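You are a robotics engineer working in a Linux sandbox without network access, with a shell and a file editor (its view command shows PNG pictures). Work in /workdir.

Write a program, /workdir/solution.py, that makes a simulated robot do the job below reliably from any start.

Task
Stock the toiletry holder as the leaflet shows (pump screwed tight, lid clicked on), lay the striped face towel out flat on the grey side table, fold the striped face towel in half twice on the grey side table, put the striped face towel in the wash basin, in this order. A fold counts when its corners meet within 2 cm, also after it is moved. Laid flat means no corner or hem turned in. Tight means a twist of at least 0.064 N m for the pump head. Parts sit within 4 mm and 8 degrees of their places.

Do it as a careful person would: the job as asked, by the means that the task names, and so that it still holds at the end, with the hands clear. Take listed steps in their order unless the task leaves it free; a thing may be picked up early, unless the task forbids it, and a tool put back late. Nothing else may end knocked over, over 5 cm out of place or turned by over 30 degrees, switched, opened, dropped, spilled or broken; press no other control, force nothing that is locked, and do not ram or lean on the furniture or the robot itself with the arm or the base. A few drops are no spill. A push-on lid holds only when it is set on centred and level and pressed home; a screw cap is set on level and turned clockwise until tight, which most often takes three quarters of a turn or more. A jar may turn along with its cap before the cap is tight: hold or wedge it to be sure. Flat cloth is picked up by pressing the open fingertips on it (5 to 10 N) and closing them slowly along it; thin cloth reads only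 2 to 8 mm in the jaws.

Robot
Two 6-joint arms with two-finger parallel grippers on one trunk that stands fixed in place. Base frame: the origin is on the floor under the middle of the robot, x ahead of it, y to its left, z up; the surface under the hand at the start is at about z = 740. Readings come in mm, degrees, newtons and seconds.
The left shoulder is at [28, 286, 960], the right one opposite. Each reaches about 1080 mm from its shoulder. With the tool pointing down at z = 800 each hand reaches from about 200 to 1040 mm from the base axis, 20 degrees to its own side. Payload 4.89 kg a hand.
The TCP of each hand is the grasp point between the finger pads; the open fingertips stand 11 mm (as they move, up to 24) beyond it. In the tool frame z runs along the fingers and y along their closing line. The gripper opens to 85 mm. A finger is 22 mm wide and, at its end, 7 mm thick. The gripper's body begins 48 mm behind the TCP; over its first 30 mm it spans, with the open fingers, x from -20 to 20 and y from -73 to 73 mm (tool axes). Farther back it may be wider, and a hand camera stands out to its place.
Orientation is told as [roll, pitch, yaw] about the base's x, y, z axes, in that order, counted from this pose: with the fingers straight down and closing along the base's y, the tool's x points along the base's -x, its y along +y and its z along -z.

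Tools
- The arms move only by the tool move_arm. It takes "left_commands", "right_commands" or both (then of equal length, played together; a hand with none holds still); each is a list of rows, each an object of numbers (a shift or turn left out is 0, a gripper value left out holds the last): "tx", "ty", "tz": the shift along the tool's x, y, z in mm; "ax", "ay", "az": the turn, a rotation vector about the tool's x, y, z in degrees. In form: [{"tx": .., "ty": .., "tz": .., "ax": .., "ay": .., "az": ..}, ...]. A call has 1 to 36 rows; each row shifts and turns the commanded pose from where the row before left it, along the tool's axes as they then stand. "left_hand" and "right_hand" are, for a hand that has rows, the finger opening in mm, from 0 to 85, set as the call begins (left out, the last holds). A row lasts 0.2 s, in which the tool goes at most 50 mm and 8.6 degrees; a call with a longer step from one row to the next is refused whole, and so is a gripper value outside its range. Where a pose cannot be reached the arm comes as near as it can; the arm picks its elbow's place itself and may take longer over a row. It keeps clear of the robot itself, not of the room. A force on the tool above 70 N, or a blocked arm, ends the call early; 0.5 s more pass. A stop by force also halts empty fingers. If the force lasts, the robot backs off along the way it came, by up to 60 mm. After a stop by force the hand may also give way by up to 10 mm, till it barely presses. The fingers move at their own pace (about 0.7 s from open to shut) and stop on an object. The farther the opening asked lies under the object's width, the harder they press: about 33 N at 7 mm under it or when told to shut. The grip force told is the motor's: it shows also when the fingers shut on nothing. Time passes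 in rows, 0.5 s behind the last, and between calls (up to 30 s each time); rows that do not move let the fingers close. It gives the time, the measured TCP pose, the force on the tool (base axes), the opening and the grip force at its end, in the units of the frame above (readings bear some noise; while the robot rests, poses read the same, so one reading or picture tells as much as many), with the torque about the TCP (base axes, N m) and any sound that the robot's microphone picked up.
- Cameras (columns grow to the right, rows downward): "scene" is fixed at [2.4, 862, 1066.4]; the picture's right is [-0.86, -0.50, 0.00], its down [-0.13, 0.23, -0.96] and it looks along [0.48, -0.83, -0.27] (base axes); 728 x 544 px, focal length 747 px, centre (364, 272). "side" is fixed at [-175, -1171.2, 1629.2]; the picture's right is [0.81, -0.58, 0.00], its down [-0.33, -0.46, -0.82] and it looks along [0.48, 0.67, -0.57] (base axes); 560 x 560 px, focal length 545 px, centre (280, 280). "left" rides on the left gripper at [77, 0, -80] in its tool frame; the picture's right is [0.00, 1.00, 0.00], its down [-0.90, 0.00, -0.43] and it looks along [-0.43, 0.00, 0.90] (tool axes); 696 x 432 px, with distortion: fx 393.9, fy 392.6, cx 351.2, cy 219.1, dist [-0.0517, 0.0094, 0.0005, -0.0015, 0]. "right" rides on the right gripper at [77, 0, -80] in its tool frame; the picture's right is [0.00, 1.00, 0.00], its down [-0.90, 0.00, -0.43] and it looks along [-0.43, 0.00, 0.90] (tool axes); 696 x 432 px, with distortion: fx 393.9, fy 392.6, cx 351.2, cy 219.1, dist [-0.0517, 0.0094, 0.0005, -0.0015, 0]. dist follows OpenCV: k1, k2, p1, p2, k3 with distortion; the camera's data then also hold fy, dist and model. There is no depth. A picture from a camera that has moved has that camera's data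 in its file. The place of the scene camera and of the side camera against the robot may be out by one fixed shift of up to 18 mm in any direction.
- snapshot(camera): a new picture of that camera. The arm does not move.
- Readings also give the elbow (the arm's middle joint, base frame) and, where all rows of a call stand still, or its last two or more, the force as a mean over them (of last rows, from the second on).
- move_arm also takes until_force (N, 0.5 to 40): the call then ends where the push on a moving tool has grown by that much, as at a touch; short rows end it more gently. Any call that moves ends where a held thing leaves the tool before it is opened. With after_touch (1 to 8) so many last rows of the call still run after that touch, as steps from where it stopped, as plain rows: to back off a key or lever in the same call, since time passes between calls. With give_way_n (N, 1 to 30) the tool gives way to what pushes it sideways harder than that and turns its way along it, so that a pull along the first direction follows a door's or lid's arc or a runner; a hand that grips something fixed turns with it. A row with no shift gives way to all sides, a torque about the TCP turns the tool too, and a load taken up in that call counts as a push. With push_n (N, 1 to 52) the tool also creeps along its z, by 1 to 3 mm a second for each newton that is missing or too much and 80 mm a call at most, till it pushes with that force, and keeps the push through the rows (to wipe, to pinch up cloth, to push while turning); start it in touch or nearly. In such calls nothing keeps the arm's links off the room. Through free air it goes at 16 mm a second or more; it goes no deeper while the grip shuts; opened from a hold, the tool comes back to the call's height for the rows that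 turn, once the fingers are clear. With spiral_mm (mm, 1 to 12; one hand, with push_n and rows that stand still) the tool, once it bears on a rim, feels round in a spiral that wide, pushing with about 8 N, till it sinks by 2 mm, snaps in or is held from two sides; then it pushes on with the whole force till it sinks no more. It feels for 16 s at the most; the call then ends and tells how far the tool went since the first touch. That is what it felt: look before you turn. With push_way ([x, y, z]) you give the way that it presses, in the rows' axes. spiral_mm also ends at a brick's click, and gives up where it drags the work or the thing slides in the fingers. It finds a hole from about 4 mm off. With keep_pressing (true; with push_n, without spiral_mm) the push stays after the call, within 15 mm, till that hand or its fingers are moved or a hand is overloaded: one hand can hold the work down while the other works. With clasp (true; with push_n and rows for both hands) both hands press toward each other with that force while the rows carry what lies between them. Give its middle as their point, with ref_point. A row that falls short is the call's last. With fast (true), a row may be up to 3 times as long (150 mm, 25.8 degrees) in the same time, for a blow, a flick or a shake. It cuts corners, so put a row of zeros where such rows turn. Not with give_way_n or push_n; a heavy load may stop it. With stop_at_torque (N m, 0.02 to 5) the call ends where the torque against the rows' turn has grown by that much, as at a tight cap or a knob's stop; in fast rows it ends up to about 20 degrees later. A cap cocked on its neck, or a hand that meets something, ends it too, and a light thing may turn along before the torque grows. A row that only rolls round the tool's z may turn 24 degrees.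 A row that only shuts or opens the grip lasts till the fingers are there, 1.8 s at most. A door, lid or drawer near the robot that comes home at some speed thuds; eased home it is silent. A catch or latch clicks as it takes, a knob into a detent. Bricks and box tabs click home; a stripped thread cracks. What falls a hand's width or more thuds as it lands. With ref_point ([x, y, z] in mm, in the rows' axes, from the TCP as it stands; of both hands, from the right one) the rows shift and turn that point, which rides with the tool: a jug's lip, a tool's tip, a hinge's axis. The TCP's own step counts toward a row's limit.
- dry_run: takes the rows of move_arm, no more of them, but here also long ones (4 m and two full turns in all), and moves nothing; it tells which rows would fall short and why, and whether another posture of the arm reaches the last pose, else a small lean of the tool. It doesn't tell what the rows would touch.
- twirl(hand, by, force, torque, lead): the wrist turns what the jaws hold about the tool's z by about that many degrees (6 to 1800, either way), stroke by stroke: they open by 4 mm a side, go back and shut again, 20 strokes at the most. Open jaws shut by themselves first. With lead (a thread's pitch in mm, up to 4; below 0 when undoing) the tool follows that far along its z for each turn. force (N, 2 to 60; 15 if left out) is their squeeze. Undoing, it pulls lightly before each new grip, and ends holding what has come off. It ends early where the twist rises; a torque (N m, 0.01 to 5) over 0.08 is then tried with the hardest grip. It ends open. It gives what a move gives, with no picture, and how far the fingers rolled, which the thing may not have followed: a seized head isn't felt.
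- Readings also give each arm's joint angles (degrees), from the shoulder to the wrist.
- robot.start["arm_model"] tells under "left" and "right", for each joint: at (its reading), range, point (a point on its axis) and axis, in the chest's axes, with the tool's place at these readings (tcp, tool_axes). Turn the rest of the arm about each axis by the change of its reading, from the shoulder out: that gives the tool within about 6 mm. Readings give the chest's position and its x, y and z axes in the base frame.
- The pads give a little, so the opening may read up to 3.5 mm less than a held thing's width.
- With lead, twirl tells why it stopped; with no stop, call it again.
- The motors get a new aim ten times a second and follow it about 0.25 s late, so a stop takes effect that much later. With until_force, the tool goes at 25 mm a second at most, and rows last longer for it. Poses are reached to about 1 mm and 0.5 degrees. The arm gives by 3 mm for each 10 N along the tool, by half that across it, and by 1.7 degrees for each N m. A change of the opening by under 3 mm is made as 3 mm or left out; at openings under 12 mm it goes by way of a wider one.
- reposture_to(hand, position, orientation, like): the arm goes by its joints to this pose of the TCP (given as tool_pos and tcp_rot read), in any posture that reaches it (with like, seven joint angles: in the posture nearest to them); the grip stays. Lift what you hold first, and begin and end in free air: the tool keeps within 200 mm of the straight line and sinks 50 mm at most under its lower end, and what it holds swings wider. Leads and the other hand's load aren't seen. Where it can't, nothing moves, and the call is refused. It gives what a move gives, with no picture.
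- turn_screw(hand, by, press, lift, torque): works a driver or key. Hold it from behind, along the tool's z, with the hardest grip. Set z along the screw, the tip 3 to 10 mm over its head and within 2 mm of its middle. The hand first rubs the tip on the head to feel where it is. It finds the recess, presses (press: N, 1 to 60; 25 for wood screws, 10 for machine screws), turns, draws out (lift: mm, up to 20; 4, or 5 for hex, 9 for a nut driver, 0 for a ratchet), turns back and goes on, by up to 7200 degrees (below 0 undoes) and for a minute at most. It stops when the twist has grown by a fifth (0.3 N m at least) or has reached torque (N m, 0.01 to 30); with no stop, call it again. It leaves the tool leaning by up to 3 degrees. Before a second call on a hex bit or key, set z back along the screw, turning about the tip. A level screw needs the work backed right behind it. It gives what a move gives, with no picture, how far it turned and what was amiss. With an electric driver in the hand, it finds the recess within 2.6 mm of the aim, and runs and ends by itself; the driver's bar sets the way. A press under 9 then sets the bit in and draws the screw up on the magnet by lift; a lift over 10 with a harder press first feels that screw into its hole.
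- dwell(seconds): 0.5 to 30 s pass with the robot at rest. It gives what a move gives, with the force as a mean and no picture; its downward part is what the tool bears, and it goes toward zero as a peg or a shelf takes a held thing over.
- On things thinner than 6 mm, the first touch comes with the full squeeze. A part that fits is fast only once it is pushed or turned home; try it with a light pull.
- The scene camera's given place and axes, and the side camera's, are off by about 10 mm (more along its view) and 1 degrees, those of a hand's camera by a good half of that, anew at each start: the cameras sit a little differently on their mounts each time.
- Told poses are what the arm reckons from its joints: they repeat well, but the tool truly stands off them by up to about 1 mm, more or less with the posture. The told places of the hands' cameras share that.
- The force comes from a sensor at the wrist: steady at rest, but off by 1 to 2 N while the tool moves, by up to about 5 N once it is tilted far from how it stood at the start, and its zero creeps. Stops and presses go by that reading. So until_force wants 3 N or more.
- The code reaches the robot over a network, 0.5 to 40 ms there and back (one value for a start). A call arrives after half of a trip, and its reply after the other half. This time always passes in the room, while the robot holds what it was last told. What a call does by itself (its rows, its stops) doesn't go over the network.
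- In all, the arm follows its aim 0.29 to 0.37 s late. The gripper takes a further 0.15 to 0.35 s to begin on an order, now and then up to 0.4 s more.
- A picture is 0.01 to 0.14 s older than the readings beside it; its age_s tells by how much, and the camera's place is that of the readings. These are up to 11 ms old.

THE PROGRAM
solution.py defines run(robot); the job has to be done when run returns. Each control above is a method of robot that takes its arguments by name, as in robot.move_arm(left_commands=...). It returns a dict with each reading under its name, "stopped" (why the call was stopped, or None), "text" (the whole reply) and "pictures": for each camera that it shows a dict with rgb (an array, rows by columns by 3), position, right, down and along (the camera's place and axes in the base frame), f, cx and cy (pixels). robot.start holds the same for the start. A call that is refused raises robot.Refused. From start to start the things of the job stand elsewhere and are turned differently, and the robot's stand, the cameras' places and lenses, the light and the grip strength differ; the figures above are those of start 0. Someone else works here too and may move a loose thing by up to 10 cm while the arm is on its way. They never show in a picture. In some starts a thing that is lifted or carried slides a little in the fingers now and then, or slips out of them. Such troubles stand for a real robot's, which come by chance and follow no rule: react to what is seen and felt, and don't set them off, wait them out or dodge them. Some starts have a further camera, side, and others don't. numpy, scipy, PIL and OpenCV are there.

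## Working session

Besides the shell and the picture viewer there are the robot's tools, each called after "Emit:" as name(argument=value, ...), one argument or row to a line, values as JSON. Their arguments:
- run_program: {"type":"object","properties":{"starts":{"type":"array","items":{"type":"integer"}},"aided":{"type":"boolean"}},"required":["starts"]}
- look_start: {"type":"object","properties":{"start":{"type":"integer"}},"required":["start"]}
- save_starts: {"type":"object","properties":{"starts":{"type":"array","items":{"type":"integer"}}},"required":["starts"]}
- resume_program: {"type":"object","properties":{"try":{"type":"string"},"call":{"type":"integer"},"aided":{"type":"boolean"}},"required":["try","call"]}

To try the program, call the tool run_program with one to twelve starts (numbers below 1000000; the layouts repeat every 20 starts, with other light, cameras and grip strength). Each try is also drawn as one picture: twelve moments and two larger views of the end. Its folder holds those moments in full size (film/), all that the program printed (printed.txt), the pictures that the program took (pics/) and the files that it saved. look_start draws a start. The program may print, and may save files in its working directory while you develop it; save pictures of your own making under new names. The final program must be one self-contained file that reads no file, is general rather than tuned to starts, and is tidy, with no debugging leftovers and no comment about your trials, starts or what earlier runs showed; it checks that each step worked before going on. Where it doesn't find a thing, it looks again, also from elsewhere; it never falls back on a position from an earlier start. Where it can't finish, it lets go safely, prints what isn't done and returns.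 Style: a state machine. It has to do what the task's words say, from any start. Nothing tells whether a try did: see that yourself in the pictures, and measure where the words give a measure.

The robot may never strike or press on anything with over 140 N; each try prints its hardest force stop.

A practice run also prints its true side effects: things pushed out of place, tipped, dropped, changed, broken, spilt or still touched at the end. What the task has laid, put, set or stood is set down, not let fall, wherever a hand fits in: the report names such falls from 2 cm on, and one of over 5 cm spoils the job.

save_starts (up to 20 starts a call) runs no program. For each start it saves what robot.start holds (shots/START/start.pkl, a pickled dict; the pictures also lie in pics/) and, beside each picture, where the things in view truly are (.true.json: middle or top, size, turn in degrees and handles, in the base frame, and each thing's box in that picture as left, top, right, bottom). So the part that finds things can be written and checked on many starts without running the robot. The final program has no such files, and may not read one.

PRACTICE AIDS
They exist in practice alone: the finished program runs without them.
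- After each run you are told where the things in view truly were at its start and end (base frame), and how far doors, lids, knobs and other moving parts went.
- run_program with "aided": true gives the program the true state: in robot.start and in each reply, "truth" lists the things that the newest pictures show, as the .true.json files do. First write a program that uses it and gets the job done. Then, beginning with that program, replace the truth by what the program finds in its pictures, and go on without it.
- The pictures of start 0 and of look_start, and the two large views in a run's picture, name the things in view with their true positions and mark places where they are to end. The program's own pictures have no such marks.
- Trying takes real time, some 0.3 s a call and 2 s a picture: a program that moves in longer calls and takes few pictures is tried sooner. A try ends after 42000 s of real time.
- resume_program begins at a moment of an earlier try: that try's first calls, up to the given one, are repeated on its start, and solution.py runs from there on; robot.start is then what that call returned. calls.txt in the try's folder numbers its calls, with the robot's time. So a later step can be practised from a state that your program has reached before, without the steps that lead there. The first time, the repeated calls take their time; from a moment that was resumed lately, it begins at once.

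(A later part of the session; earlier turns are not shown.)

```bash
cd /workdir; ls; ls prog runs; wc -l prog/*.py
```

```text
ba.json
ba.py
build.sh
dev_tail.py
devlib.py
dims.py
dims2.py
dv.py
lg.py
lib.py
mont.py
o1.txt
o2.txt
pics
prog
rectv.py
runs
shots
solution.py
src
start0
t1.py
t_dry.py
t_find.py
t_hold.py
t_plan.py
t_table.py
times.py
truth.py
v
x.py
x1.py
prog:
00_head.py
10_shapes.py
20_vision.py
25_parts.py
30_table.py
40_robot.py
50_plan.py
55_scene.py
60_stock.py

runs:
002_start0
003_start0
004_start0
004_start1
004_start2
004_start3
005_start2
006_start12
006_start15
006_start16
006_start17
006_start2
006_start4
006_start6
006_start9
007_start0
007_start10
007_start13
007_start14
007_start18
007_start19
007_start3
007_start4
007_start6
007_start7
007_start8
007_start9
008_start10
008_start6
009_start10
010_start10
011_start10
012_start0
013_start0
013_start10
013_start18
013_start6
   82 prog/00_head.py
  142 prog/10_shapes.py
  163 prog/20_vision.py
  152 prog/25_parts.py
  133 prog/30_table.py
  146 prog/40_robot.py
  158 prog/50_plan.py
  129 prog/55_scene.py
  345 prog/60_stock.py
 1450 total
```

```bash
cd /workdir; cat prog/00_head.py prog/10_shapes.py prog/20_vision.py
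```

```text
"""Stocks the toiletry holder, lays the face towel flat, folds it twice and puts it in the basin.

Lengths are in mm, angles in degrees and forces in N. A pose is a 4 x 4 matrix in the base frame.
"""
import collections
import functools
import itertools
import math

import cv2
import numpy as np
from scipy.optimize import least_squares
from scipy.spatial.transform import Rotation


# ---------------------------------------------------------------------------------------------
# Geometry
# ---------------------------------------------------------------------------------------------

X, Y, Z = np.eye(3)


def vec(*values):
    return np.array(values, float)


def norm(v):
    return np.linalg.norm(v, axis=-1)


def unit(v):
    return v / np.maximum(norm(v), 1e-9)[..., None]


def frame(axes=np.eye(3), origin=(0, 0, 0)):
    pose = np.eye(4)
    pose[:3, :3], pose[:3, 3] = axes, origin
    return pose


def shift(offset):
    return frame(origin=offset)


def turn(rotation_vector, about=np.zeros(3)):
    axes = cv2.Rodrigues(np.radians(np.asarray(rotation_vector, float)))[0]
    return frame(axes, about - axes @ about)


def inverse(pose):
    return frame(pose[:3, :3].T, -pose[:3, :3].T @ pose[:3, 3])


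def place_of(pose):
    return pose[:3, 3]


def carry(pose, points):
    return np.asarray(points, float) @ pose[:3, :3].T + pose[:3, 3]


def turn_between(first, second):
    """The rotation vector, in the first pose's axes, that leads to the second pose's axes."""
    return np.degrees(Rotation.from_matrix(first[:3, :3].T @ second[:3, :3]).as_rotvec())


def angle_between(u, v):
    return math.degrees(math.acos(np.clip(unit(u) @ unit(v), -1, 1)))


def heading(direction):
    return math.degrees(math.atan2(direction[1], direction[0]))


def wrapped(angle):
    return (angle + 180) % 360 - 180


def tool_pose(position, yaw=0.0, pitch=0.0):
    """With no yaw and pitch, the fingers point down and close along the base's y."""
    return shift(position) @ turn(yaw * Z) @ turn((180 + pitch) * Y)


# ---------------------------------------------------------------------------------------------
# Shapes: every thing is a union of upright prisms with rounded corners
# ---------------------------------------------------------------------------------------------

def block(length, width, low, high, x=0.0, y=0.0, corner=0.0, wall=0.0, soft=0.0):
    """A prism: hollow if it has a wall, its upper and lower edges rounded by `soft`."""
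    return [x, y, (low + high) / 2, length / 2, width / 2, (high - low) / 2, corner, wall, soft]


def drum(diameter, low, high, **more):
    return block(diameter, diameter, low, high, corner=diameter / 2, **more)


def prism_distance(prisms, points):
    """Signed distance of points, given from the prisms' middles."""
    corner, wall, soft = prisms[..., 6], prisms[..., 7], prisms[..., 8]
    over = np.abs(points) - prisms[..., 3:6]

    def outside(a, b, radius):
        a, b = a + radius, b + radius
        return np.hypot(np.maximum(a, 0), np.maximum(b, 0)) + np.minimum(np.maximum(a, b), 0) - radius

    flat = outside(over[..., 0], over[..., 1], corner)
    flat = np.where(wall > 0, np.abs(flat + wall / 2) - wall / 2, flat)
    return outside(flat, over[..., 2], soft)


def ring(hx, hy, corner, step):
    """Points and outward normals along a rounded rectangle."""
    points, normals = [], []
    for quarter, (half, reach) in enumerate([(hy, hx), (hx, hy)] * 2):
        axes = turn(90 * quarter * Z)[:3, :3]
        straight, count = half - corner, round(2 * (half - corner) / step)
        for k in range(count):
            points.append(axes @ vec(reach, straight * ((2 * k + 1) / count - 1), 0))
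            normals.append(axes @ X)
        count = round(math.pi / 2 * corner / step)
        for k in range(count):
            angle = math.pi / 2 * (k + 0.5) / count
            normal = vec(math.cos(angle), math.sin(angle), 0)
            points.append(axes @ (vec(reach - corner, straight, 0) + corner * normal))
            normals.append(axes @ normal)
    return np.reshape(points, (-1, 3)), np.reshape(normals, (-1, 3))


class Shape:
    def __init__(self, *prisms, step=2.5):
        self.prisms = np.array(prisms, float)
        self.step = step
        self.low = (self.prisms[:, :3] - self.prisms[:, 3:6]).min(0)
        self.high = (self.prisms[:, :3] + self.prisms[:, 3:6]).max(0)
        self.middle = (self.low + self.high) / 2

    def distance(self, points):
        return prism_distance(self.prisms, points[..., None, :] - self.prisms[:, :3]).min(-1)

    def wires(self):
        """Points along all edges: place, direction and the radius of the edge's rounding."""
        rows = []
        for x, y, z, hx, hy, hz, corner, wall, soft in self.prisms:
            for inset in [soft] + [wall] * (1 if wall else 0):
                points, normals = ring(hx - inset, hy - inset, max(corner - inset, 0), self.step)
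                for height in (z - hz + soft, z + hz - soft):
                    rows += [(*(p + (x, y, height)), *np.cross(Z, n), soft) for p, n in zip(points, normals)]
            for cx, cy in {(sx * (hx - corner), sy * (hy - corner)) for sx in (-1, 1) for sy in (-1, 1)}:
                for height in np.arange(z - hz + soft + self.step / 2, z + hz - soft, self.step):
                    rows.append((x + cx, y + cy, height, *Z, corner))
        return np.array(rows)

    def outline(self, eye):
        """Points and directions of the edges and silhouettes that an eye may see."""
        points, along, radius = self.wires[:, :3], self.wires[:, 3:6], self.wires[:, 6:]
        sight = eye - points
        sight -= along * np.sum(sight * along, 1, keepdims=True)
        sine = np.minimum(radius / norm(sight)[:, None], 1)
        sight = unit(sight)
        points = points + radius * sine * sight
        aside = radius * np.sqrt(1 - sine ** 2) * np.cross(along, sight)
        rounded = radius[:, 0] > 0
        points, along = np.vstack([points + aside, (points - aside)[rounded]]), np.vstack([along, along[rounded]])
        outside = self.distance(points) > -0.02
        return points[outside], along[outside]

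    def shell(self, gap, count):
        """Points spread at random, `gap` outside the surface."""
        points = np.random.default_rng(0).uniform(self.low - gap - 1, self.high + gap + 1, (60000, 3))
        return points[np.abs(self.distance(points) - gap) < 0.5][:count]


class Bodies:
    """Shapes at their poses, for tests of sight and of clearance."""

    def __init__(self, placed):
        self.prisms = np.vstack([shape.prisms for shape, _ in placed])
        self.axes = np.array([pose[:3, :3] for shape, pose in placed for _ in shape.prisms])
        self.middles = np.vstack([carry(pose, shape.prisms[:, :3]) for shape, pose in placed])

    def local(self, points):
        return (points - self.middles[:, None]) @ self.axes

    def gaps(self, points):
        """How near the points come to each prism; 25 for all that are farther."""
        local = self.local(points)
        prism, point = np.nonzero(np.all(np.abs(local) < self.prisms[:, None, 3:6] + 25, -1))
        gaps = np.full(len(self.prisms), 25.0)
        np.minimum.at(gaps, prism, prism_distance(self.prisms[prism], local[prism, point]))
        return gaps

    def hide(self, points, eye):
        """Which of the points the bodies hide from the eye."""
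        start = self.local(points)
        way = self.local(eye[None]) - start + 1e-9
        half = self.prisms[:, None, 3:6] - 0.3
        first, second = (-half - start) / way, (half - start) / way
        enter = np.maximum(np.minimum(first, second).max(-1), 0)
        leave = np.minimum(np.maximum(first, second).min(-1), 1)
        prism, point = np.nonzero(enter < leave)
        steps = np.linspace(enter[prism, point], leave[prism, point], 20)[..., None]
        depth = prism_distance(self.prisms[prism], start[prism, point] + steps * way[prism, point])
        hidden = np.zeros(len(points), bool)
        hidden[point[depth.min(0) < -0.35]] = True
        return hidden


def finger_reach(opening):
    """How far the fingertips stand beyond the TCP: they swing forward as they close."""
    return math.sqrt(57.15 ** 2 - (opening / 2 - 5.3) ** 2) - 32.4


def hand_shape(opening, camera=True):
    tip, half = finger_reach(opening), opening / 2
    prisms = [block(40, 2 * min(half + 61, 73), -78, tip - 74), drum(80, -300, -78)]
    for side in (-1, 1):
        prisms += [block(22, 8, tip - 38, tip, y=side * (half + 4)),
                   block(27, 22, tip - 50, tip - 38, y=side * (half + 12)),
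                   block(36, 44, tip - 74, tip - 50, y=side * (half + 14))]
    if camera:
        prisms += [block(50, 46, -112, -68, x=81), block(50, 24, -140, -100, x=55)]
    return Shape(*prisms)


# ---------------------------------------------------------------------------------------------
# Pictures, and fitting shapes to their edges
# ---------------------------------------------------------------------------------------------

OUT_OF_SIGHT = -1.0  # in place of the share of a thing's edges that were found


class View:
    """A hand camera's picture. `mount` is the camera's true pose, in its told axes, from the TCP."""

    def __init__(self, picture, tool, opening, mount=None):
        self.rgb = np.ascontiguousarray(picture['rgb'], np.uint8)
        self.focal = vec(picture['f'], picture.get('fy', picture['f']))
        self.centre = vec(picture['cx'], picture['cy'])
        self.lens = np.array(picture.get('dist', np.zeros(5)), float)
        self.told = frame(np.transpose([picture[k] for k in ('right', 'down', 'along')]), place_of(tool))
        self.mount = shift(carry(inverse(self.told), picture['position'])) if mount is None else mount
        self.tool, self.opening = tool, opening
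        self.size = vec(*self.rgb.shape[1::-1])

    @property
    def pose(self):
        return self.told @ self.mount

    @property
    def eye(self):
        return place_of(self.pose)

    def project(self, points):
        local = carry(inverse(self.pose), points)
        x, y = (np.clip(local[..., k] / np.maximum(local[..., 2], 1), -1.5, 1.5) for k in (0, 1))
        k1, k2, p1, p2, k3 = self.lens
        r2 = x * x + y * y
        gain = 1 + r2 * (k1 + r2 * (k2 + r2 * k3))
        return self.centre + self.focal * np.stack([x * gain + 2 * p1 * x * y + p2 * (r2 + 2 * x * x),
                                                    y * gain + 2 * p2 * x * y + p1 * (r2 + 2 * y * y)], -1)

    def rays(self, pixels):
        """Directions of sight in the camera's axes."""
        matrix = np.array([[self.focal[0], 0, self.centre[0]], [0, self.focal[1], self.centre[1]], Z])
        flat = cv2.undistortPoints(np.asarray(pixels, float).reshape(-1, 1, 2), matrix, self.lens)[:, 0]
        return np.column_stack([flat, np.ones(len(flat))])

    def on_level(self, pixels, height):
        rays = self.rays(pixels) @ self.pose[:3, :3].T
        return self.eye + rays * (height - self.eye[2]) / np.minimum(rays[:, 2:], -1e-3)

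    def clear(self):
        """The pixels that the camera's own fingers and the picture's border leave free."""
        mask = np.zeros(self.rgb.shape[:2], np.uint8)
        mask[3:-3, 3:-3] = 1
        signs = np.array(list(itertools.product((-1, 1), repeat=3)))
        for prism in hand_shape(self.opening, camera=False).prisms[2:]:
            corners = self.project(carry(self.tool, prism[:3] + signs * (prism[3:6] + 1.0)))
            cv2.fillConvexPoly(mask, cv2.convexHull(corners.round().astype(np.int32)), 0)
        return mask

    def slopes(self):
        image = cv2.GaussianBlur(self.rgb.astype(np.float32), (0, 0), 0.6)
        return [cv2.Scharr(image, cv2.CV_32F, *order, scale=1 / 32) for order in ((1, 0), (0, 1))]

    @staticmethod
    def read(image, pixels):
        """The image's values at any array of pixels; zero outside."""
        flat = pixels.reshape(-1, 2).astype(np.float32)
        grid = np.vstack([flat, np.zeros((256 - len(flat) % 256, 2), np.float32)]).reshape(-1, 256, 2)
        values = cv2.remap(image, grid, None, cv2.INTER_LINEAR)
        return values.reshape(-1, *image.shape[2:])[:len(flat)].reshape(pixels.shape[:-1] + image.shape[2:])

    def edges_near(self, pixels, normals, span):
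        """Offsets and strengths (0 to 1) of the edges that cross each pixel's normal."""
        offsets = np.arange(-span - 1, span + 1.5)
        line = pixels[:, None] + offsets[:, None] * normals[:, None]
        gx, gy = (self.read(slope, line) for slope in self.slopes)
        nx, ny = normals[:, 0, None, None], normals[:, 1, None, None]
        across, along = norm(gx * nx + gy * ny), norm(gy * nx - gx * ny)
        before, peak, after = across[:, :-2], across[:, 1:-1], across[:, 2:]
        contrast = np.maximum(peak - 1.5 * along[:, 1:-1], 0) * (peak > before) * (peak >= after)
        between = 0.5 * (after - before) / np.maximum(2 * peak - before - after, 1e-3)
        return offsets[1:-1] + np.clip(between, -0.5, 0.5), contrast ** 2 / (contrast ** 2 + 8.0 ** 2)


def calibrate(views):
    """Finds the camera's true mount: the rays to a feature seen in two pictures have to meet."""
    sift = cv2.SIFT_create(1500, contrastThreshold=0.02)
    features = []
    for view in views:
        grey = cv2.cvtColor(view.rgb, cv2.COLOR_RGB2GRAY)
        points, marks = sift.detectAndCompute(grey, cv2.erode(view.clear, np.ones((15, 15))))
        features.append((view.rays(np.array([p.pt for p in points]) - 0.25), marks))
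    matches = [(i, j, *features[i][0][best.queryIdx], *features[j][0][best.trainIdx])
               for i, j in itertools.combinations(range(len(views)), 2)
               for best, second in cv2.BFMatcher().knnMatch(features[i][1], features[j][1], k=2)
               if best.distance < 0.7 * second.distance]
    matches = np.array(matches)
    told = np.array([view.told for view in views])

    def mount(values):
        return shift(values[3:]) @ turn(values[:3])

    def misses(values):
        first, second = ((told @ mount(values))[matches[:, k].astype(int)] for k in (0, 1))
        a = np.einsum('nij,nj->ni', first[:, :3, :3], matches[:, 2:5])
        b = np.einsum('nij,nj->ni', second[:, :3, :3], matches[:, 5:8])
        base = second[:, :3, 3] - first[:, :3, 3]
        spread = np.hypot(norm(np.cross(a, base)), norm(np.cross(b, base))) + 1e-9
        return views[0].focal[0] * np.sum(np.cross(a, b) * base, 1) / spread

    values = vec(0, 0, 0, *place_of(views[0].mount))
    for scale in (8, 3, 1, 0.5):
        values = least_squares(misses, values, loss='cauchy', f_scale=scale).x
    return mount(values), int(np.sum(np.abs(misses(values)) < 1))


def share_of(result):
    return result[1]


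def edge_samples(shape, pose, view, bodies, span):
    """For the shape's visible edges: how they move in the picture with its pose, and the edges found."""
    points, along = shape.outline(carry(inverse(pose), view.eye))
    points, along = carry(pose, points), along @ pose[:3, :3].T
    seen = View.read(view.clear, view.project(points)) > 0
    seen[seen] = ~bodies.hide(points[seen], view.eye)
    points, along = points[seen], along[seen]
    pixels = view.project(points)
    tangents = unit(view.project(points + along) - pixels)
    normals = np.column_stack([-tangents[:, 1], tangents[:, 0]])
    moves = np.column_stack([np.sum((view.project(points + axis) - pixels) * normals, 1) for axis in (X, Y, Z)])
    turns = np.radians(np.cross(points - carry(pose, shape.middle), moves))
    return (np.hstack([turns, moves]), *view.edges_near(pixels, normals, span))


def fit(shape, pose, views, others=(), spans=(8, 4, 2), give=(20, 20, 20, 30, 30, 30), axes=np.eye(3)):
    """Moves a shape onto the pictures' edges; returns its pose and the share of its edges found.

    `give` is how far it is expected to turn about and shift along `axes`.
    """
    both = np.kron(np.eye(2), axes)
    stiffness = both @ np.diag(4.0 / np.square(give)) @ both.T
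    moved, share = np.zeros(6), 0.0
    for span in spans:
        bodies = Bodies([(shape, pose), *others])
        samples = [edge_samples(shape, pose, view, bodies, span) for view in views]
        effect, offsets, strengths = (np.vstack(rows) for rows in zip(*samples))
        if len(effect) < 15:
            return pose, OUT_OF_SIGHT
        step = np.zeros(6)
        for blur in np.geomspace(span / 2, max(span / 5, 0.6), 10):
            votes = strengths * np.exp(-0.5 * ((offsets - (effect @ step)[:, None]) / blur) ** 2)
            total = votes.sum(1) + 0.2
            weight = votes.sum(1) / total / blur ** 2
            pull = (votes * offsets).sum(1) / total / blur ** 2
            step = np.linalg.solve(effect.T @ (weight[:, None] * effect) + stiffness,
                                   effect.T @ pull - stiffness @ moved)
        share = votes.max(1).mean()
        moved += step
        pose = shift(step[3:]) @ turn(step[:3], carry(pose, shape.middle)) @ pose
    return pose, share
```

```bash
cd /workdir; cat prog/25_parts.py prog/30_table.py
```

```text
# ---------------------------------------------------------------------------------------------
# The things of the job, and finding them
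# ---------------------------------------------------------------------------------------------

TABLE_TOP = 740.0
BOARD_TOP = 746.0

SHAPES = {
    'holder': Shape(block(220, 96, 0, 8), block(47.2, 47.2, 8, 35, x=-80, wall=2.7),
                    block(59, 87, 8, 14, x=-5, wall=2.5), drum(55, 8, 29.7, x=74, wall=2.5), step=3.5),
    'bottle': Shape(block(39.5, 39.5, 0, 69.5, corner=3.4, soft=3.4), drum(20.8, 69.5, 82.6, wall=2.5), step=2),
    'pump': Shape(drum(5.4, -33, 14), drum(29, 0, 18, wall=2.5), drum(28, 14, 18), drum(8.5, 18, 26.5),
                  drum(18, 26.5, 35.5), block(7.5, 21.7, 28, 34.5, y=-10.85), step=1.5),
    'dish': Shape(block(52, 80, 0, 18, wall=3), block(46, 74, 0, 12)),
    'soap': Shape(block(42, 68, 0, 22, corner=6.5, soft=6.5), step=2),
    'beaker': Shape(drum(47.3, 0, 70.2, wall=3), drum(41.2, 0, 3)),
    'lid': Shape(drum(54.7, 0, 10.8), drum(14, 10.8, 30.2, soft=2.4), drum(4.5, 29, 30.3), step=2),
    'stand': Shape(drum(42, 0, 4), drum(17.8, 4, 49.5, wall=3.2), step=2),
    'board': Shape(block(320, 240, -6, 0), step=8),
    'basin': Shape(block(320, 210, 0, 50, corner=30, wall=3), step=6),
}

NOZZLE = Shape(block(7.5, 12, 28, 34.5, y=-15.7), step=1.5)

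# Ranges of hue (0 to 180), saturation and brightness, in the order in which the things are sought.
COLOURS = {
    'holder': [((55, 25, 70), (92, 165, 255))],
    'beaker': [((96, 90, 30), (120, 255, 255))],
    'soap': [((140, 14, 150), (180, 150, 255)), ((0, 30, 120), (6, 150, 255))],
    'lid': [((5, 140, 130), (26, 255, 255))],
    'dish': [((0, 0, 180), (180, 45, 255))],
    'bottle': [((13, 35, 125), (40, 110, 255)), ((13, 20, 170), (40, 35, 255)), ((0, 0, 215), (180, 30, 255))],
    'pump': [((0, 0, 180), (180, 45, 255)), ((0, 10, 150), (25, 65, 255))],
}

# The least share of a thing's edges that has to be found in a survey.
LEAST_SHARE = {'holder': 0.3, 'bottle': 0.38, 'pump': 0.24, 'dish': 0.35, 'soap': 0.42, 'beaker': 0.35, 'lid': 0.38}

# The tilts at which a thing can come to rest.
RESTING_TILTS = {'holder': (0,), 'beaker': (0, 0, 12, 90), 'soap': (0,), 'lid': (0, 12), 'dish': (0,),
                 'bottle': (0, 0, 15, 35, 90), 'pump': (0, 90, 107)}


def colour_mask(view, ranges):
    hsv = cv2.cvtColor(cv2.GaussianBlur(view.rgb, (0, 0), 0.8), cv2.COLOR_RGB2HSV)
    mask = np.max([cv2.inRange(hsv, low, high) for low, high in ranges], 0)
    return cv2.morphologyEx(mask, cv2.MORPH_CLOSE, np.ones((7, 7))) > 0


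class Finder:
    """Finds things near a place from several views: first by their colour, then by their edges."""

    CELL = 3.0

    def __init__(self, views, centre, reach):
        self.views = views
        self.corner = vec(centre[0] - reach, centre[1] - reach, TABLE_TOP - 6)
        counts = (int(2 * reach / self.CELL),) * 2 + (48,)
        self.points = (self.corner + self.CELL * np.moveaxis(np.indices(counts), 0, -1)).astype(np.float32)
        self.pixels = []
        for view in views:
            column, row = np.moveaxis(np.clip(view.project(self.points).round(), 0, view.size - 1), -1, 0)
            self.pixels.append((row * view.size[0] + column).astype(np.int32))
        self.seen = sum(view.clear.ravel()[pixels] for view, pixels in zip(views, self.pixels))

    def votes(self, name, others):
        """For each cell, how well the views agree that it has the thing's colour."""
        hits = sum((colour_mask(view, COLOURS[name]) * view.clear).ravel()[pixels]
                   for view, pixels in zip(self.views, self.pixels))
        votes = (hits / np.maximum(self.seen, 1.5).astype(np.float32)) ** 2
        likely = np.nonzero(votes > 0.1)
        for shape, pose in others:
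            local = carry(inverse(pose), self.points[likely])
            inside = np.all((local > shape.low - (2, 2, 12)) & (local < shape.high + (2, 2, 12)), 1)
            votes[tuple(index[inside] for index in likely)] = 0
        return votes

    def blobs(self, shape, votes):
        """Places where a patch of about the shape's size has its colour."""
        size = np.mean(shape.high[:2] - shape.low[:2]) / self.CELL
        flat = cv2.GaussianBlur(votes[:, :, 4:7 + int(0.6 * shape.high[2] / self.CELL)].mean(2), (0, 0), size / 4)
        lead = flat - cv2.GaussianBlur(flat, (0, 0), size * 0.7)
        peaks = np.argwhere((lead == cv2.dilate(lead, np.ones((int(size / 2) * 2 + 1,) * 2))) & (lead > 0.02))
        return [self.points[i, j, 0] for i, j in sorted(peaks, key=lambda peak: -lead[tuple(peak)])[:7]]

    def guesses(self, name, votes, blob):
        """Poses near a blob that put the thing's surface on its colour and its surroundings off it."""
        shape, random = SHAPES[name], np.random.default_rng(1)
        skin, halo = shape.shell(-0.5, 110) - shape.middle, shape.shell(9, 70) - shape.middle

        def merit(turns, middles):
            points = np.vstack([skin, halo]) @ turns.transpose(0, 2, 1) + middles[:, None]
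            cells = np.clip(((points - self.corner) / self.CELL + 0.5).astype(int), 0, np.array(votes.shape) - 1)
            found = votes[cells[..., 0], cells[..., 1], cells[..., 2]]
            foot = points[:, :len(skin), 2].min(1)
            return (found[:, :len(skin)].mean(1) - 0.7 * found[:, len(skin):].mean(1)
                    - 0.03 * np.maximum(TABLE_TOP - foot, 0) - 0.01 * np.maximum(foot - BOARD_TOP - 3, 0))

        angles = random.uniform(0, 360, (1200 * len(RESTING_TILTS[name]), 3))
        angles[:, 1] = random.choice(RESTING_TILTS[name], len(angles))
        turns = Rotation.from_euler('ZYZ', angles, degrees=True).as_matrix()
        middles = blob + random.normal(0, norm(shape.high - shape.low) / 9, (len(angles), 3))
        middles[:, 2] = BOARD_TOP - (turns[:, 2] @ skin.T).min(1)
        merits = merit(turns, middles)
        best = np.argsort(-merits)[:40]
        turns, middles, merits = turns[best], middles[best], merits[best]
        sway = vec(1, 1, 1) if max(RESTING_TILTS[name]) > 20 else vec(0.2, 0.2, 1)
        for size in np.geomspace(6, 1, 70):
            nudges = Rotation.from_rotvec(random.normal(0, 1.5 * size, (len(best), 3)) * sway, degrees=True)
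            new_turns, new_middles = nudges.as_matrix() @ turns, middles + random.normal(0, size / 2, middles.shape)
            new_merits = merit(new_turns, new_middles)
            gain = new_merits > merits
            turns[gain], middles[gain], merits[gain] = new_turns[gain], new_middles[gain], new_merits[gain]
        guesses = []
        for k in np.argsort(-merits):
            pose = frame(turns[k], middles[k]) @ shift(-shape.middle)
            if len(guesses) < 6 and all(shape.distance(carry(inverse(other) @ pose, skin + shape.middle)).max() > 5
                                        for _, other in guesses):
                guesses.append((merits[k], pose))
        return guesses

    def find(self, name, others):
        """The thing's pose and the share of its edges that were found."""
        shape, votes = SHAPES[name], self.votes(name, others)
        best, best_share = None, 0.0
        guesses = [self.guesses(name, votes, blob) for blob in self.blobs(shape, votes)]
        for merit, guess in sorted(itertools.chain(*guesses), key=lambda guess: -guess[0]):
            if best_share > 0.52 or merit < 0.15:
                break
            for half in (0, 180) if name == 'holder' else (0,):
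                pose, share = fit(shape, guess @ turn(half * Z), self.views, others, spans=(12, 6, 3, 2))
                if share > best_share:
                    best, best_share = pose, share
        if best is None:
            return None, 0.0
        if name == 'pump':
            best = turn_nozzle(best, self.views, others)
        return fit(shape, best, self.views, others, spans=(4, 2))


def turn_nozzle(pump, views, others):
    """The pump's pose, rolled about its axis to where the pictures show its nozzle."""
    def support(pose):
        bodies, total = Bodies([(SHAPES['pump'], pose), *others]), 0.0
        for view in views:
            _, offsets, strengths = edge_samples(NOZZLE, pose, view, bodies, 3)
            total += np.sum((strengths * np.exp(-0.5 * (offsets / 1.5) ** 2)).max(1) - 0.35)
        return total

    return max((pump @ turn(roll * Z) for roll in range(0, 360, 8)), key=support)


# ---------------------------------------------------------------------------------------------
# The table seen from above
# ---------------------------------------------------------------------------------------------

TABLE_SIZE = vec(690, 990)
LEAFLET_WIDTH = 420.0

GREY = [((0, 0, 25), (180, 80, 255))]
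DULL = [((0, 0, 0), (180, 100, 200))]
PINK = [((150, 35, 70), (180, 170, 255)), ((0, 35, 70), (8, 170, 255))]
GREEN = [((55, 120, 20), (92, 255, 170))]
YELLOW = [((13, 125, 60), (30, 255, 255))]

MAP_CELL = 2.5
MAP_POINTS = np.stack(np.meshgrid(np.arange(100, 1150, MAP_CELL), np.arange(-750, 750, MAP_CELL), [0.0],
                                  indexing='ij'), -1)[:, :, 0].astype(np.float32)


def map_of(views, height, feature):
    """The mean of a feature of the pictures over a level plane; NaN where no picture shows it."""
    total, count = 0.0, 0.0
    for view in views:
        pixels = view.project(MAP_POINTS + height * Z).astype(np.float32)
        seen = cv2.remap(view.clear, pixels, None, cv2.INTER_NEAREST)
        total += seen * cv2.remap(feature(view).astype(np.float32), pixels, None, cv2.INTER_LINEAR)
        count += seen
    return np.where(count > 0, total / np.maximum(count, 1), np.nan).astype(np.float32)


def brightness(view):
    return 4 * np.log(view.rgb.max(2) + 10.0)


def coloured(ranges):
    return lambda view: colour_mask(view, ranges)


def within(pose, half_sizes):
    """The cells of the map that lie in a rectangle."""
    return np.all(np.abs(carry(inverse(pose), MAP_POINTS)[..., :2]) < half_sizes, -1)


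def match_outline(plan, points, normals, yaws, allowed, height):
    """The pose at which the map is most often higher inside an outline than outside, and how often."""
    rows, columns = np.nonzero(allowed)
    margin = 260
    padded = np.pad(plan, margin, constant_values=np.nan)

    def window(offset):
        i, j = np.round(offset[:2] / MAP_CELL).astype(int) + margin
        return padded[rows.min() + i:rows.max() + i + 1, columns.min() + j:columns.max() + j + 1]

    best = (None, 0.0)
    for yaw in yaws:
        inner, outer = (carry(turn(yaw * Z), points + side * normals) for side in (-3.5, 3.5))
        score = sum(np.nan_to_num(np.clip(window(a) - window(b), -1, 1)) for a, b in zip(inner, outer))
        score = cv2.GaussianBlur(score, (3, 3), 0)[rows - rows.min(), columns - columns.min()] / len(points)
        k = score.argmax()
        if score[k] > best[1]:
            best = (shift(MAP_POINTS[rows[k], columns[k]] + height * Z) @ turn(yaw * Z), score[k])
    return best


def find_table(views):
    plan = map_of(views, TABLE_TOP, coloured(GREY))
    return match_outline(plan, *ring(*TABLE_SIZE / 2, 0, 12), [0], within(shift((630, 0, 0)), (250, 300)), TABLE_TOP)


def board_guesses(views, table):
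    """Likely poses of the dark board, the best first."""
    plan = -map_of(views, BOARD_TOP, brightness)
    plan[~(map_of(views, BOARD_TOP, coloured(DULL)) > 0.7) | ~within(table, TABLE_SIZE / 2 + 10)] = np.nan
    allowed = within(table @ shift((-70, 300, 0)), (135, 130))
    for _ in range(5):
        pose, _ = match_outline(plan, *ring(160, 120, 0, 20), range(-30, 31, 2), allowed, BOARD_TOP)
        if pose is None:
            return
        yield fit(SHAPES['board'], pose, views, spans=(5, 3), give=(0.02, 0.02, 1, 3, 3, 0.1))[0]
        allowed &= ~within(pose, (12, 12))


def find_board(views, table, others):
    """The poses of the board and of the pump's stand, which is part of it."""
    for board in board_guesses(views, table):
        stand, share = fit(SHAPES['stand'], board @ shift((-20, 6, 0)), views, others,
                           give=(0.05, 0.05, 0.1, 10, 10, 0.5))
        if share > 0.35:
            return board, stand
    return None


def find_basin(views, table):
    plan = map_of(views, TABLE_TOP + 50, coloured(PINK))
    pose, _ = match_outline(plan, *ring(160, 105, 30, 20), range(-39, 40, 3),
                            within(table @ shift((-50, -320, 0)), (250, 200)), TABLE_TOP)
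    if pose is None:
        return None, 0.0
    return max((fit(SHAPES['basin'], pose @ shift((x, y, 0)), views, spans=(10, 5, 3, 2),
                    give=(0.02, 0.02, 10, 30, 30, 0.2)) for x in (-12, 0, 12) for y in (-24, -12, 0, 12)),
               key=share_of)


def find_leaflet(views, table):
    """The middle of the leaflet's foot; it leans back along this pose's x."""
    plan = map_of(views, TABLE_TOP, brightness)
    half = LEAFLET_WIDTH / 2
    points = [(0, y, 0) for y in np.arange(-half + 5, half, 10)] + [(x, y, 0) for x in (8, 16, 24) for y in (-half, half)]
    normals = [-X if x == 0 else np.sign(y) * Y for x, y, _ in points]
    return match_outline(plan, np.array(points), np.array(normals), range(-20, 21),
                         within(table @ shift((120, 0, 0)), (200, 140)), TABLE_TOP)


def find_heap(views, table, ranges):
    """The middle and the radius of the largest heap of cloth of a colour on the table."""
    mask = (map_of(views, TABLE_TOP + 15, coloured(ranges)) > 0.6) & within(table, TABLE_SIZE / 2 - 10)
    count, labels, stats, _ = cv2.connectedComponentsWithStats(cv2.erode(mask.astype(np.uint8), np.ones((5, 5))))
    if count < 2 or stats[1:, cv2.CC_STAT_AREA].max() < 600:
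        return None
    points = MAP_POINTS[labels == 1 + stats[1:, cv2.CC_STAT_AREA].argmax()]
    (x, y), radius = cv2.minEnclosingCircle(np.ascontiguousarray(points[:, :2]))
    return vec(x, y, TABLE_TOP), radius


def surroundings(table, board, leaflet, heaps):
    """Rough shapes of what stands around the parts: both tables, the board, the leaflet, cloth."""
    placed = [(Shape(block(*TABLE_SIZE, -60, 0), block(1400, 600, -60, 44, y=TABLE_SIZE[1] / 2 + 325)), table),
              (SHAPES['board'], board),
              (Shape(block(80, LEAFLET_WIDTH + 50, -20, 290, x=36)), leaflet @ turn(18 * Y))]
    for middle, radius, height in heaps:
        placed.append((Shape(drum(1.5 * radius, 0, 35, soft=15), drum(radius, 0, height, soft=30)), shift(middle)))
    return placed
```

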